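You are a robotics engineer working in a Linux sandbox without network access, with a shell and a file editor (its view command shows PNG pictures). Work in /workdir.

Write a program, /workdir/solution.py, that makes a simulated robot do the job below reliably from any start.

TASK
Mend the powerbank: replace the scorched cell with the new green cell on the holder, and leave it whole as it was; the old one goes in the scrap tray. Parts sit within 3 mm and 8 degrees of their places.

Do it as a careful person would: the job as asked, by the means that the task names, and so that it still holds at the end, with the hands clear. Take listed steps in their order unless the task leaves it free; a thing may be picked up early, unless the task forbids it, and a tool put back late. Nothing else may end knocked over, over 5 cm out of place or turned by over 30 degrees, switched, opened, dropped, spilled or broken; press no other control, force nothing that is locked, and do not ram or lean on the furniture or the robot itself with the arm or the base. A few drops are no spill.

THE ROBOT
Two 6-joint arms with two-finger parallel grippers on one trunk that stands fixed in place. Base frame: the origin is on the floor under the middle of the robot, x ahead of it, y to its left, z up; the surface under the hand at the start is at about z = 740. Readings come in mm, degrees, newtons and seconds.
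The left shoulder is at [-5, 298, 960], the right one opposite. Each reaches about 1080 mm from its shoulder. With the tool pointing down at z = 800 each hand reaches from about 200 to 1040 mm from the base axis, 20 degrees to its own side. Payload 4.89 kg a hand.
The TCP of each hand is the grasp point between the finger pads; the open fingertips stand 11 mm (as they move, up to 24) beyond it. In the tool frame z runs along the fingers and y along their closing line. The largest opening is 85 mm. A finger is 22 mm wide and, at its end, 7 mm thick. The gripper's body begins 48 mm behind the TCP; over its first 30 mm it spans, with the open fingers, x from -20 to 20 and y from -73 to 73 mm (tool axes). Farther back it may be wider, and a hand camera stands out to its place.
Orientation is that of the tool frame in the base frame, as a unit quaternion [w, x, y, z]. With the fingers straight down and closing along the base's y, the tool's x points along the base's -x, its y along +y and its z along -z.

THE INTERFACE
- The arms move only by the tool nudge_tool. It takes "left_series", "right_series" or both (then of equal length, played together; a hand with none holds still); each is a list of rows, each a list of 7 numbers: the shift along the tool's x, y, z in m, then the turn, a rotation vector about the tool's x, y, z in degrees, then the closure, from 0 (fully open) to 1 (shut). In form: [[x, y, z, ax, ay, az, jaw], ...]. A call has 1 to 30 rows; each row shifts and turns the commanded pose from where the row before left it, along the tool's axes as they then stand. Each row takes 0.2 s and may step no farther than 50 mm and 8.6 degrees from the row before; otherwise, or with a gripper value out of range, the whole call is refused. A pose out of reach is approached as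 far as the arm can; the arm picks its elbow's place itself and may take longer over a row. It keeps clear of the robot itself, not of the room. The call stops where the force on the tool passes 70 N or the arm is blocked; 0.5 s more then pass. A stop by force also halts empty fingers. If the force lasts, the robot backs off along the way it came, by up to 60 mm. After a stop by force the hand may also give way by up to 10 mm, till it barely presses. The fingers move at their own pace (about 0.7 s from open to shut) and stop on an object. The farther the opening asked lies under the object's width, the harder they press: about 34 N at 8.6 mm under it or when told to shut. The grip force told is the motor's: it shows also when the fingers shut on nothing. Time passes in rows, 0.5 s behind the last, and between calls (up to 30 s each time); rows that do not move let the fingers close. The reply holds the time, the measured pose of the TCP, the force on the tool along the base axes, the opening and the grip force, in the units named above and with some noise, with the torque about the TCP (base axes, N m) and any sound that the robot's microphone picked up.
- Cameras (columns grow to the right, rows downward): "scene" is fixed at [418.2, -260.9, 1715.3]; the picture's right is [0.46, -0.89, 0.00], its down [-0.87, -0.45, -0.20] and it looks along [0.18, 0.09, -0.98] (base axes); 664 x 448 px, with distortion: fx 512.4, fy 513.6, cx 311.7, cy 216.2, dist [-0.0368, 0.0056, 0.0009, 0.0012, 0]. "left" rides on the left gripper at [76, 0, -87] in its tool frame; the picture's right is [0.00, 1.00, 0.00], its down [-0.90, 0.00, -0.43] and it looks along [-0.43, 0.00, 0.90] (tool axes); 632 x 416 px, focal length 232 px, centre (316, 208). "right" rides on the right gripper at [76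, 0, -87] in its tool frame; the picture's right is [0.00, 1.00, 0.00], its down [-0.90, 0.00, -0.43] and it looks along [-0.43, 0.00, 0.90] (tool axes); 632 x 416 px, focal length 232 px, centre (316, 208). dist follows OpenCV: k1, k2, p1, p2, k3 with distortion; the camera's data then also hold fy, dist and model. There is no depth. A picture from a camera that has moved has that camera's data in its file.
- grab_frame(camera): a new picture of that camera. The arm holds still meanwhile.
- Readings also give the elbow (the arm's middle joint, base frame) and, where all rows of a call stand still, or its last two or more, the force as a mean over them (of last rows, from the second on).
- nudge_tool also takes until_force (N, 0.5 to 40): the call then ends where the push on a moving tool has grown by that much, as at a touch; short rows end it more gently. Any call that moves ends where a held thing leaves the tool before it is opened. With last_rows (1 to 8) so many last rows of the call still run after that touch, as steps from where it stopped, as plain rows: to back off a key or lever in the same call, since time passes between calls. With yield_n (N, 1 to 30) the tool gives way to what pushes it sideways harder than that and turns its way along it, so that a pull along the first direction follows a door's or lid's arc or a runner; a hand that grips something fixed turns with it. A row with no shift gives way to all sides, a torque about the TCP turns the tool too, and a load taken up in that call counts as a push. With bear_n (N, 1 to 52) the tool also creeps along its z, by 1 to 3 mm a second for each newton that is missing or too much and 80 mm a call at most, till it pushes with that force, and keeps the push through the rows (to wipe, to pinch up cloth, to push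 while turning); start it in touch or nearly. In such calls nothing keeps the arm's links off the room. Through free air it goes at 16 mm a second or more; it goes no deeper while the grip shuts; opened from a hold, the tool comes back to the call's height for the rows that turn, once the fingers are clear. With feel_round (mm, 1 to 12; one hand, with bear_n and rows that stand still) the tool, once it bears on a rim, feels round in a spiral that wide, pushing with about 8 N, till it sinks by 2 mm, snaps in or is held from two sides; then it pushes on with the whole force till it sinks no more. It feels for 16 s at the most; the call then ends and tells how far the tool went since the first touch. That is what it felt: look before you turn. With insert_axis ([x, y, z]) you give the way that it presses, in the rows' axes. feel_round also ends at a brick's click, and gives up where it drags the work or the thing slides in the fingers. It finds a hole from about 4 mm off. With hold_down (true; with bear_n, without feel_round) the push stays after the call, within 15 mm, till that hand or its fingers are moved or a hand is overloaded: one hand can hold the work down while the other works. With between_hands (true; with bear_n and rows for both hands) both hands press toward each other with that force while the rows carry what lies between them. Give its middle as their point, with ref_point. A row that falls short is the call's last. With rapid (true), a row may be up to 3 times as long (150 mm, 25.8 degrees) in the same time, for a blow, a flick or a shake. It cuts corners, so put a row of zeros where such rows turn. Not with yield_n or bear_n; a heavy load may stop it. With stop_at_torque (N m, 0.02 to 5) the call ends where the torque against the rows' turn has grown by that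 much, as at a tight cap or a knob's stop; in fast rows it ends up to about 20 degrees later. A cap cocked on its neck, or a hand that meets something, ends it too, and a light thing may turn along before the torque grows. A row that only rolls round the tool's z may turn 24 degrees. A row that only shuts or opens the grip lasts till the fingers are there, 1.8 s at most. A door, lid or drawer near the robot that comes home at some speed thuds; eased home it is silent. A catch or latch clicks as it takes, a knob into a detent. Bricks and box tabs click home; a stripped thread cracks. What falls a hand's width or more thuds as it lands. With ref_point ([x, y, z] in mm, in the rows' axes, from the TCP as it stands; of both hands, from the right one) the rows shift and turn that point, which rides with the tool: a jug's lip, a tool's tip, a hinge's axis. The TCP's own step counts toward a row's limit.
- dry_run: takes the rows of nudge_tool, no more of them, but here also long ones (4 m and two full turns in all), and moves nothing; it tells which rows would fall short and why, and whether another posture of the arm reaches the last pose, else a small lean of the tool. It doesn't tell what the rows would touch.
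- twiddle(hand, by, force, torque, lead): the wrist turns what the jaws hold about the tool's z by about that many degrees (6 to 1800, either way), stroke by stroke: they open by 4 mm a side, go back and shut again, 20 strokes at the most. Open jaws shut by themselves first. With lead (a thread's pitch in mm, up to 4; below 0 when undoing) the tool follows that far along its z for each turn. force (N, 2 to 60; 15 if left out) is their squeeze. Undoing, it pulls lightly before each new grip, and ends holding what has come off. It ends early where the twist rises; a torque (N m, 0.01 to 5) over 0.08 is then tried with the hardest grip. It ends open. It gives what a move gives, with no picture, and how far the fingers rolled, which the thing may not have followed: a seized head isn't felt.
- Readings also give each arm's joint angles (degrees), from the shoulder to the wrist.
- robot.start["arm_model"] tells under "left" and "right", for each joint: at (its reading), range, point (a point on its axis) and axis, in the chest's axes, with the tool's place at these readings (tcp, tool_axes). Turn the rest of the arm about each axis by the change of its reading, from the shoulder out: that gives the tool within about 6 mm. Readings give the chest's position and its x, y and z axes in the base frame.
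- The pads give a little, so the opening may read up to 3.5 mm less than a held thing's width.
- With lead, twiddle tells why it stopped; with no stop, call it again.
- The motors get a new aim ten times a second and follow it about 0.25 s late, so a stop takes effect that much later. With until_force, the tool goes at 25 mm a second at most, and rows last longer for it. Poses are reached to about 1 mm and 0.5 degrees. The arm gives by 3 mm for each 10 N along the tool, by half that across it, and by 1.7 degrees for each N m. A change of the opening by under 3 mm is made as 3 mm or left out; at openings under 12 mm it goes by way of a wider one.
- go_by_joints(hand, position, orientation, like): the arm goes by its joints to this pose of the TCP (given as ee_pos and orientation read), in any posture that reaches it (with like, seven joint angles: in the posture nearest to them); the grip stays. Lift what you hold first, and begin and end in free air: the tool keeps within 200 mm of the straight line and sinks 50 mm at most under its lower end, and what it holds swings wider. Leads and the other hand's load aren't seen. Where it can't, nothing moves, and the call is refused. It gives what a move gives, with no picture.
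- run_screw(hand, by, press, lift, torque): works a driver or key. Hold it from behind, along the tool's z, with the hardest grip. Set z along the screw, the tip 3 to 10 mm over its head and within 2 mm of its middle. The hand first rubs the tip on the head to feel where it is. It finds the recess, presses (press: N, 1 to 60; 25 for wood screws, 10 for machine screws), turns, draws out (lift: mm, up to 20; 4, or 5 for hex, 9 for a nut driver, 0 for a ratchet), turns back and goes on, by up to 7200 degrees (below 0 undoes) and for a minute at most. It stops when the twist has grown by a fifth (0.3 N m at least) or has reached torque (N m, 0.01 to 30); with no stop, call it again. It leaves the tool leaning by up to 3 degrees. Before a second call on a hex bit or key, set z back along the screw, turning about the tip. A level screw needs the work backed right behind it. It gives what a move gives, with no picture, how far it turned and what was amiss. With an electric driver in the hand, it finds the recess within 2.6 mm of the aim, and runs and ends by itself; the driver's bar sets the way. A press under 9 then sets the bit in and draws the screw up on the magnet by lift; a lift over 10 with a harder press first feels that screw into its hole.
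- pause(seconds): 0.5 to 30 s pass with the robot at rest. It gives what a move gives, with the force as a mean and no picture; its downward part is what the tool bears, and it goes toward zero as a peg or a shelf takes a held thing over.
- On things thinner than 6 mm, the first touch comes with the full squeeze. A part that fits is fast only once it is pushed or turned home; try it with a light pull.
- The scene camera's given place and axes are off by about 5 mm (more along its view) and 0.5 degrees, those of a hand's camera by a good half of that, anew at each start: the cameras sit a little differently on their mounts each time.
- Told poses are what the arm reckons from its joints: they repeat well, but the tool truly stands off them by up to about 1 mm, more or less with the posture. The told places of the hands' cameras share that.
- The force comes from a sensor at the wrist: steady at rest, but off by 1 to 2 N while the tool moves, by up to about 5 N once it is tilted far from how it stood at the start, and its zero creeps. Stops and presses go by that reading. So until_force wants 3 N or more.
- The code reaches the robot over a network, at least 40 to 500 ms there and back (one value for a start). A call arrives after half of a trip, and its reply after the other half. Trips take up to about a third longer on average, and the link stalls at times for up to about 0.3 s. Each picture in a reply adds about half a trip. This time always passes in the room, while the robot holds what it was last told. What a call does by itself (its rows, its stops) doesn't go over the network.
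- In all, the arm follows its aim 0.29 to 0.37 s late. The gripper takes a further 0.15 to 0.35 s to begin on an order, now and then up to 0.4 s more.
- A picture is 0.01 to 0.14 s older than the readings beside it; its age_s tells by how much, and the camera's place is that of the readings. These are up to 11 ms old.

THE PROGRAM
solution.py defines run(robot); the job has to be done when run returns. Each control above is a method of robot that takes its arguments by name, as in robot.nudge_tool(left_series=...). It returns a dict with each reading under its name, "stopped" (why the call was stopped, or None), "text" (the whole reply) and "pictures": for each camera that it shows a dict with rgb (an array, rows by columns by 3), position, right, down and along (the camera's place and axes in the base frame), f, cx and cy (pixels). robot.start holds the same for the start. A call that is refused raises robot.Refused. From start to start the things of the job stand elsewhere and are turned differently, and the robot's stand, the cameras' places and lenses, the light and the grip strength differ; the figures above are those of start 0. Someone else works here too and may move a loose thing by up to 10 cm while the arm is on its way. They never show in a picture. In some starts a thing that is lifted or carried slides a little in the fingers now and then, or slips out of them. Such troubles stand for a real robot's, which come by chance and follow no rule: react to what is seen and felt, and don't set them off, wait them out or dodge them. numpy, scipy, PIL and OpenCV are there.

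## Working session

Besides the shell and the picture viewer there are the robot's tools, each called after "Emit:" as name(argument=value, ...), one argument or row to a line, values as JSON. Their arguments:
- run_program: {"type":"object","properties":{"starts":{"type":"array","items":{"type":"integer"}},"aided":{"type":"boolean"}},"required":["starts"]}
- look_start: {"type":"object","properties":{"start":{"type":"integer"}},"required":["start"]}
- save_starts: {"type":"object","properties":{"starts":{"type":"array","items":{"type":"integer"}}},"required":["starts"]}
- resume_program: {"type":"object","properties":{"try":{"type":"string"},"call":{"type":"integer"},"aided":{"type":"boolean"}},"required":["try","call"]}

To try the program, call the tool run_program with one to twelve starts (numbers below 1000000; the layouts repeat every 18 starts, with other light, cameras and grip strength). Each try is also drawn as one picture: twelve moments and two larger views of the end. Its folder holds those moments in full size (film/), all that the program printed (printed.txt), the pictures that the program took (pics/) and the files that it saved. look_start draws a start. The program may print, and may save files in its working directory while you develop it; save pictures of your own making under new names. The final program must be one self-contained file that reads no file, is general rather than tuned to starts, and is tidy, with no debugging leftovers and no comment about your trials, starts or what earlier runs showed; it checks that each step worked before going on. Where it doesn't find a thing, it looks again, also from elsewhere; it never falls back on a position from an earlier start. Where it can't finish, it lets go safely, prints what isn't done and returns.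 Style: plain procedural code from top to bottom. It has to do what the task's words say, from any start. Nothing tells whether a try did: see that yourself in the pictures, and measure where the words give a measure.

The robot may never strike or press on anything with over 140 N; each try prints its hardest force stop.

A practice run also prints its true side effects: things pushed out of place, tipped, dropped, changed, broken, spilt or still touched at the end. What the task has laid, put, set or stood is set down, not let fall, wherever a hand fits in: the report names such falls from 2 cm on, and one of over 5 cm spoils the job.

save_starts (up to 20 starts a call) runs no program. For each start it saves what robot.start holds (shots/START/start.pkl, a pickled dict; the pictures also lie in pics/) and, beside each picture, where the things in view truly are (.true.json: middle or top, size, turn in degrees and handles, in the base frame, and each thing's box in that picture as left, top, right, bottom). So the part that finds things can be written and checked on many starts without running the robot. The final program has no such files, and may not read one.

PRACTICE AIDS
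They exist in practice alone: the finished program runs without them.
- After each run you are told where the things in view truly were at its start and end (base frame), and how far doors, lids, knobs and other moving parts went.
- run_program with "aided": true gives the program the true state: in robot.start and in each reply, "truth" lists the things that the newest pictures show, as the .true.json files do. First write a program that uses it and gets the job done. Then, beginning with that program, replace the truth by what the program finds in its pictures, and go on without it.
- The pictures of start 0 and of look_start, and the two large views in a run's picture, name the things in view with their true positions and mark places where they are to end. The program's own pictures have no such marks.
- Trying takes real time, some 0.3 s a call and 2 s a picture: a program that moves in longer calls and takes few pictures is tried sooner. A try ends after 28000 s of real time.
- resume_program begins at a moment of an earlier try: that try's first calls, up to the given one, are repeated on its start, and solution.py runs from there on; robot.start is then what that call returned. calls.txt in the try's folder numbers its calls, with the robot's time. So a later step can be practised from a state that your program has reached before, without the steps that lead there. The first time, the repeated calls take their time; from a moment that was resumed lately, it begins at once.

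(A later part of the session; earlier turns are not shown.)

View /workdir/view/a.png

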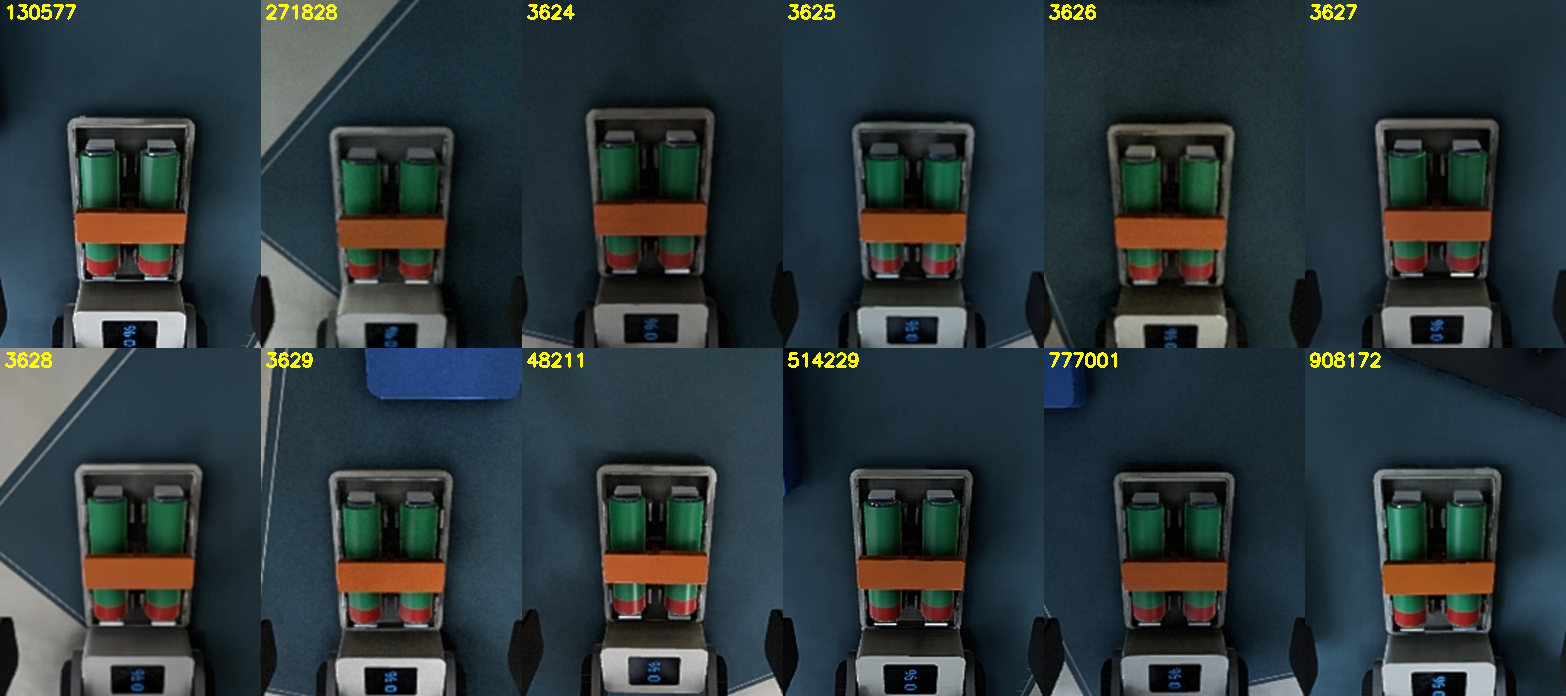

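View /workdir/view/b.png

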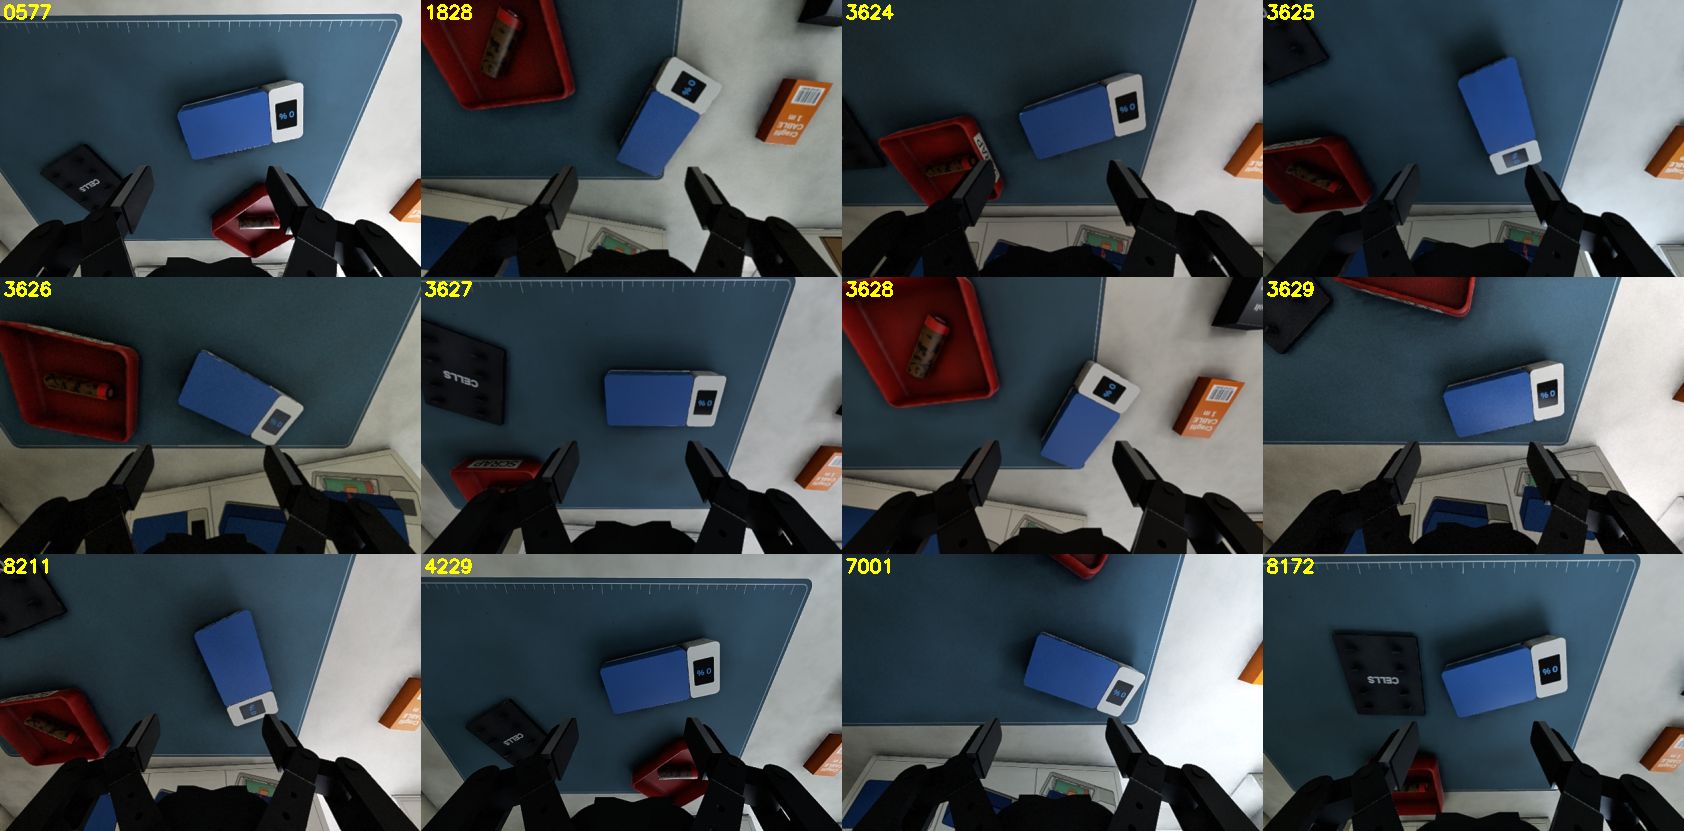

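```bash
cd /workdir && python3 - <<'E'
import cv2,numpy as np
rows=[]
for s,ns in (("777001",[166,169,178,181,184]),("271828",[168,171,174,176,180]),("271828",[209,211,213,222,225]),("3629",[212,215,227,230,232])):
    t=[]
    for n in ns:
        im=cv2.resize(cv2.imread(f'runs/036_start{s}/pics/{n:03d}_right.png'),(340,224),interpolation=cv2.INTER_AREA)
        cv2.putText(im,f'{s} {n}',(3,16),0,0.5,(0,255,255),1);t.append(im)
    rows.append(np.hstack(t))
cv2.imwrite('view/c.png',np.vstack(rows))
rows=[]
for s,ns in (("777001",[133,135,137,145,148]),("777001",[150,152,154,157,166]),("271828",[182,184,186,188,191]),("3629",[166,169,193,196,203])):
    t=[]
    for n in ns:
        im=cv2.resize(cv2.imread(f'runs/036_start{s}/pics/{n:03d}_right.png'),(340,224),interpolation=cv2.INTER_AREA)
        cv2.putText(im,f'{s} {n}',(3,16),0,0.5,(0,255,255),1);t.append(im)
    rows.append(np.hstack(t))
cv2.imwrite('view/d.png',np.vstack(rows))
E
grep -n -B22 -A8 "did not close on" solution.py | sed -n 1,80p
```

```text
1021-    """The best grip on a thing. Once one has failed there, look where the fingertips would land."""
1022-    grips = list(possible_grips(name, place))
1023-    if not grips:
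1024-        raise Trouble(f"there is no way to grip the {name}")
1025-    room = free_room(name, place)
1026-    for grip in grips:
1027-        body = hand_balls(grip["pose"], grip["opening"])
1028-        grip["cost"] += (100 * past_failures(grip) + 100 * (margin(room, body[body[:, 3] > 20])[0] < 0)
1029-                         + 25 * (not hands_apart(grip["pose"], grip["opening"])))
1030-    if any(np.linalg.norm(failed.mean(0) - place[:3, 3]) < 35 for failed in state["failed"]):
1031-        tips = np.array([np.vstack(fingertips(grip)) for grip in grips])
1032-        free = [sample(closed(view["masks"][MAT] | silhouette(view, name, place), 7), project(view, tips))
1033-                for view in state["close"]]
1034-        for grip, share in zip(grips, np.max(free, axis=0).mean(1)):
1035-            grip["cost"] += 200 * (1 - share)
1036-    return min(grips, key=lambda grip: grip["cost"])
1037-
1038-
1039-def grasp(name, place, width):
1040-    """Shut the right hand on a thing and check that it is held."""
1041-    set_opening("right", 0)
1042-    if not width - 4 < opening_of("right") < width + 2.5:
1043:        raise Trouble(f"the fingers did not close on the {name}")
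1044-    held = inverse(tool("right")) @ place
1045-    held[1, 3] = 0
1046-    if name in CELLS:
1047-        held = held @ pose(roll=np.degrees(np.arctan2(held[2, 1], -held[2, 2])))
1048-    state["load"] = {"name": name, "width": opening_of("right"), "pose": held, "from": place}
1049-
1050-
1051-def lift(clearance=CARRY):
--
1241-    if state["holding"]:
1242-        return
1243-    name = bank_name()
1244-    let_go_of_bank()
1245-    if not state["lid on"] and over_bank("lid", locate("lid")):
1246-        fetch("lid")
1247-        set_aside()
1248-    bank = locate(name)
1249-    survey()
1250-    bank = make_room(bank)
1251-    if not holdable(bank):
1252-        raise Trouble("the bank does not lie where it was put")
1253-    travel(bank @ WATCH)
1254-    grip = bank @ HOLD
1255-    state["jaw"]["left"] = 1 - 78 / 85
1256-    move("left", at_height(grip @ pose(z=-35), 110), step=40)
1257-    move("left", grip @ pose(z=-35), step=20)
1258-    still_there(name, bank)
1259-    if move("left", grip, step=5, until_force=6) and distance(tool("left"), grip) > 3:
1260-        raise Trouble("the left hand met something on the way to the bank")
1261-    set_opening("left", 0)
1262-    if abs(opening_of("left") - 59) > 3.5:
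1263:        raise Trouble("the left hand did not close on the bank")
1264-    views = [look("right")]
1265-    move("right", bank @ pose(5, 0, 55) @ DOWN)
1266-    views.append(look("right"))
1267-    bank = refine(views, name, bank, FLAT)
1268-    left = look("left")
1269-    seen = inverse(left["told"]) @ bank
1270-    mount = pose(*adjust([left], SHAPES[name], lambda v: [inverse(pose(*v)) @ seen], MOUNT, (20, 12, 6, 4, 3, 2)))
1271-    left["camera"] = left["told"] @ mount
```

View /workdir/view/c.png

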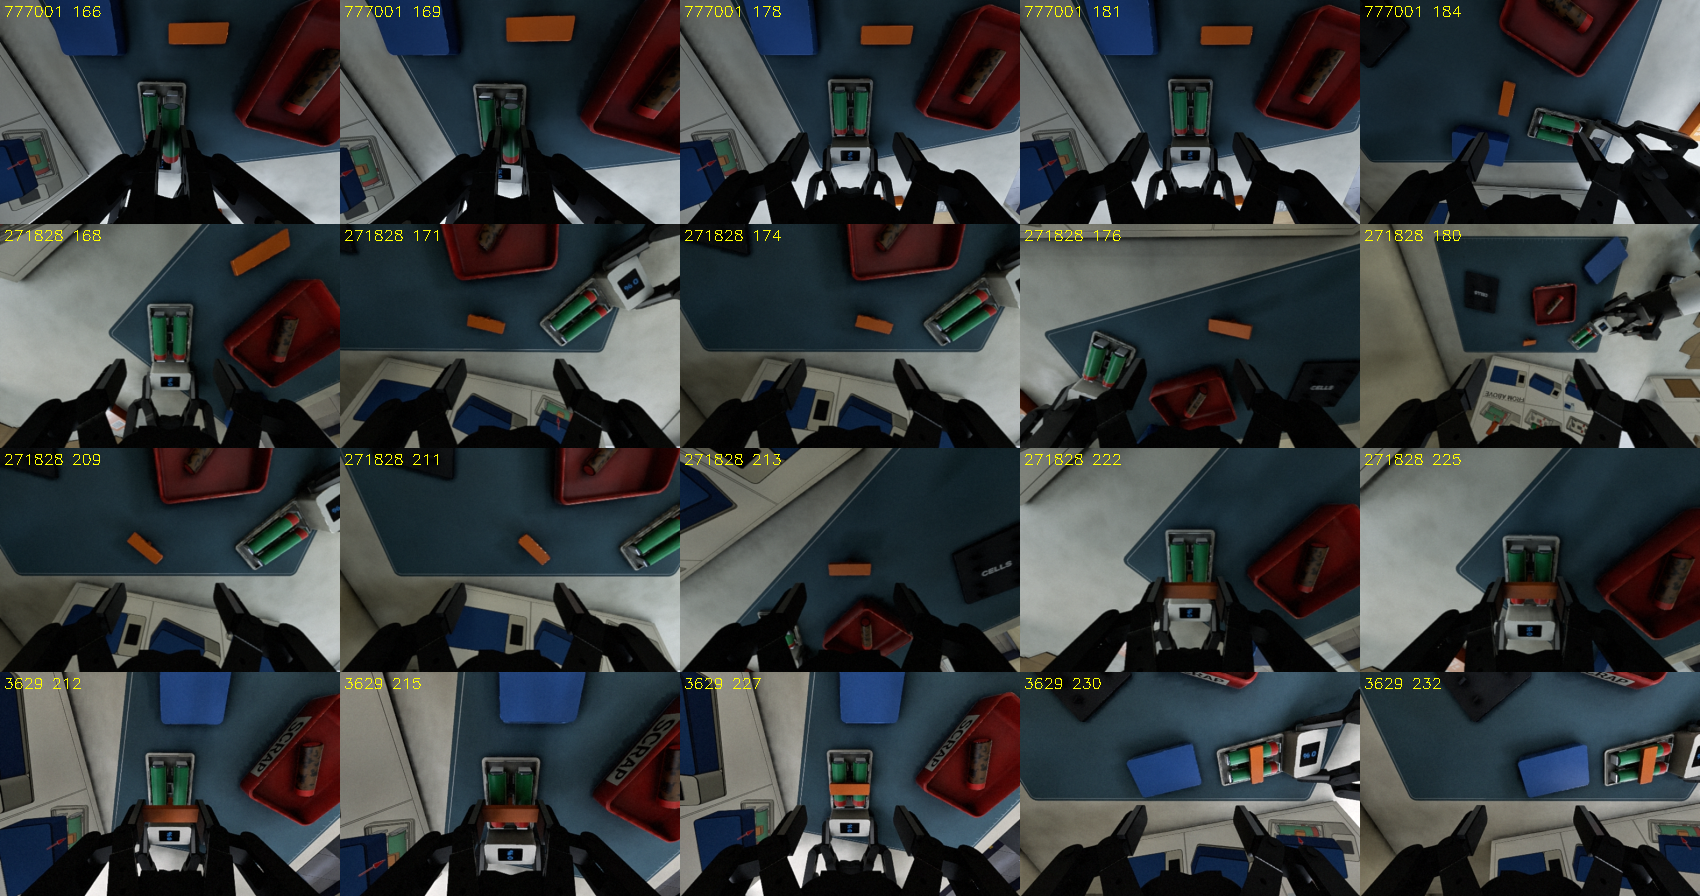

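View /workdir/view/d.png

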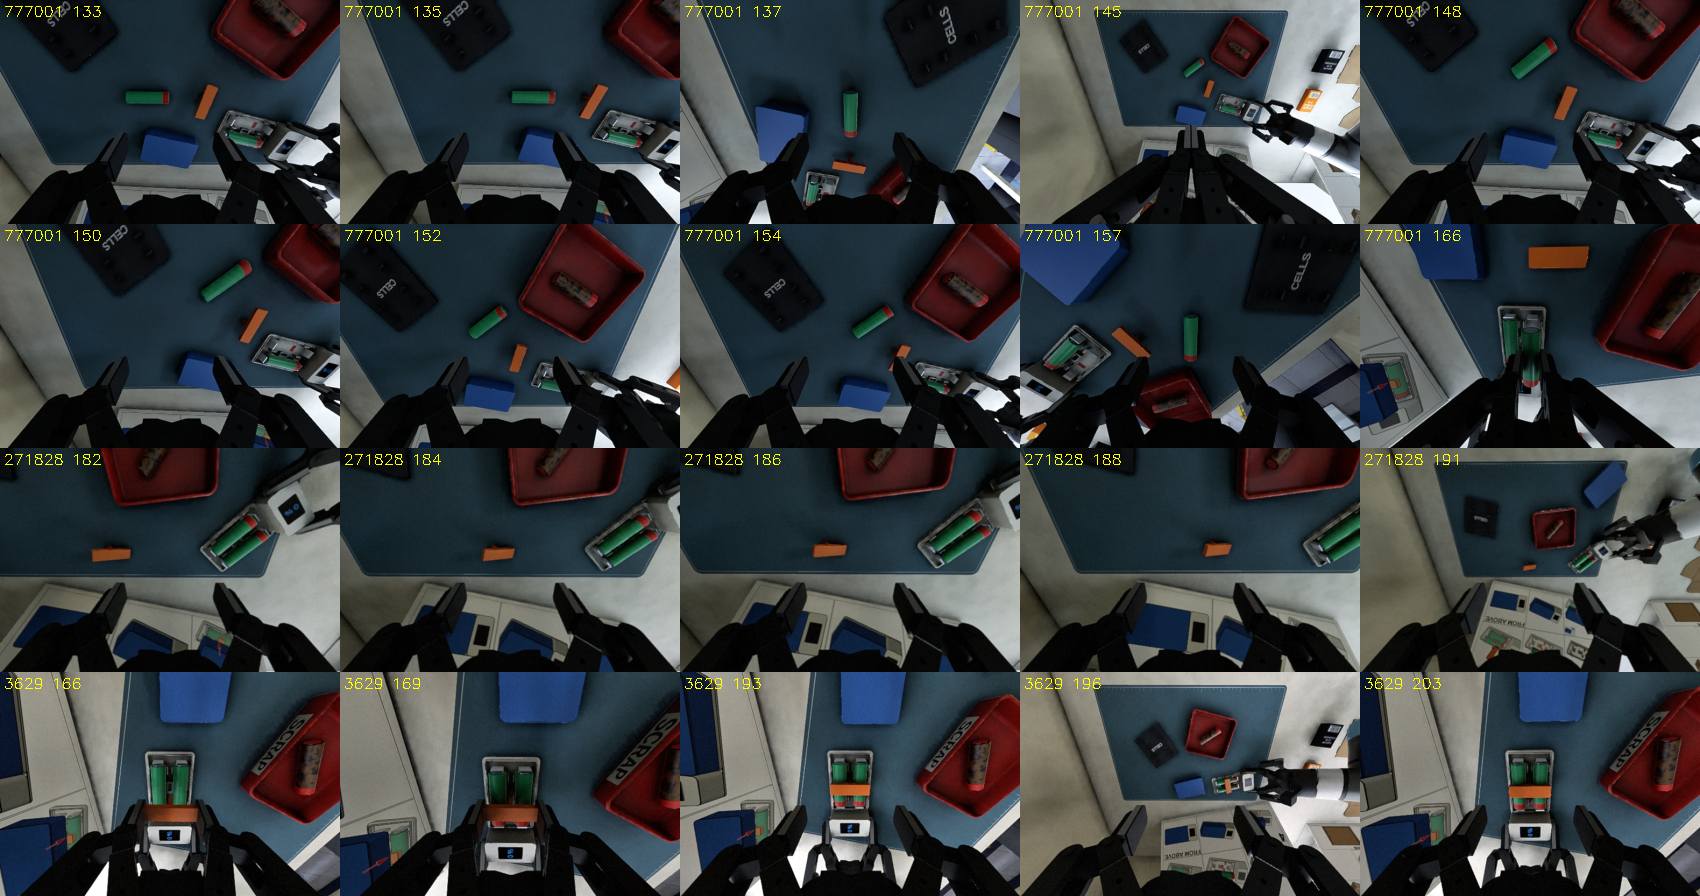

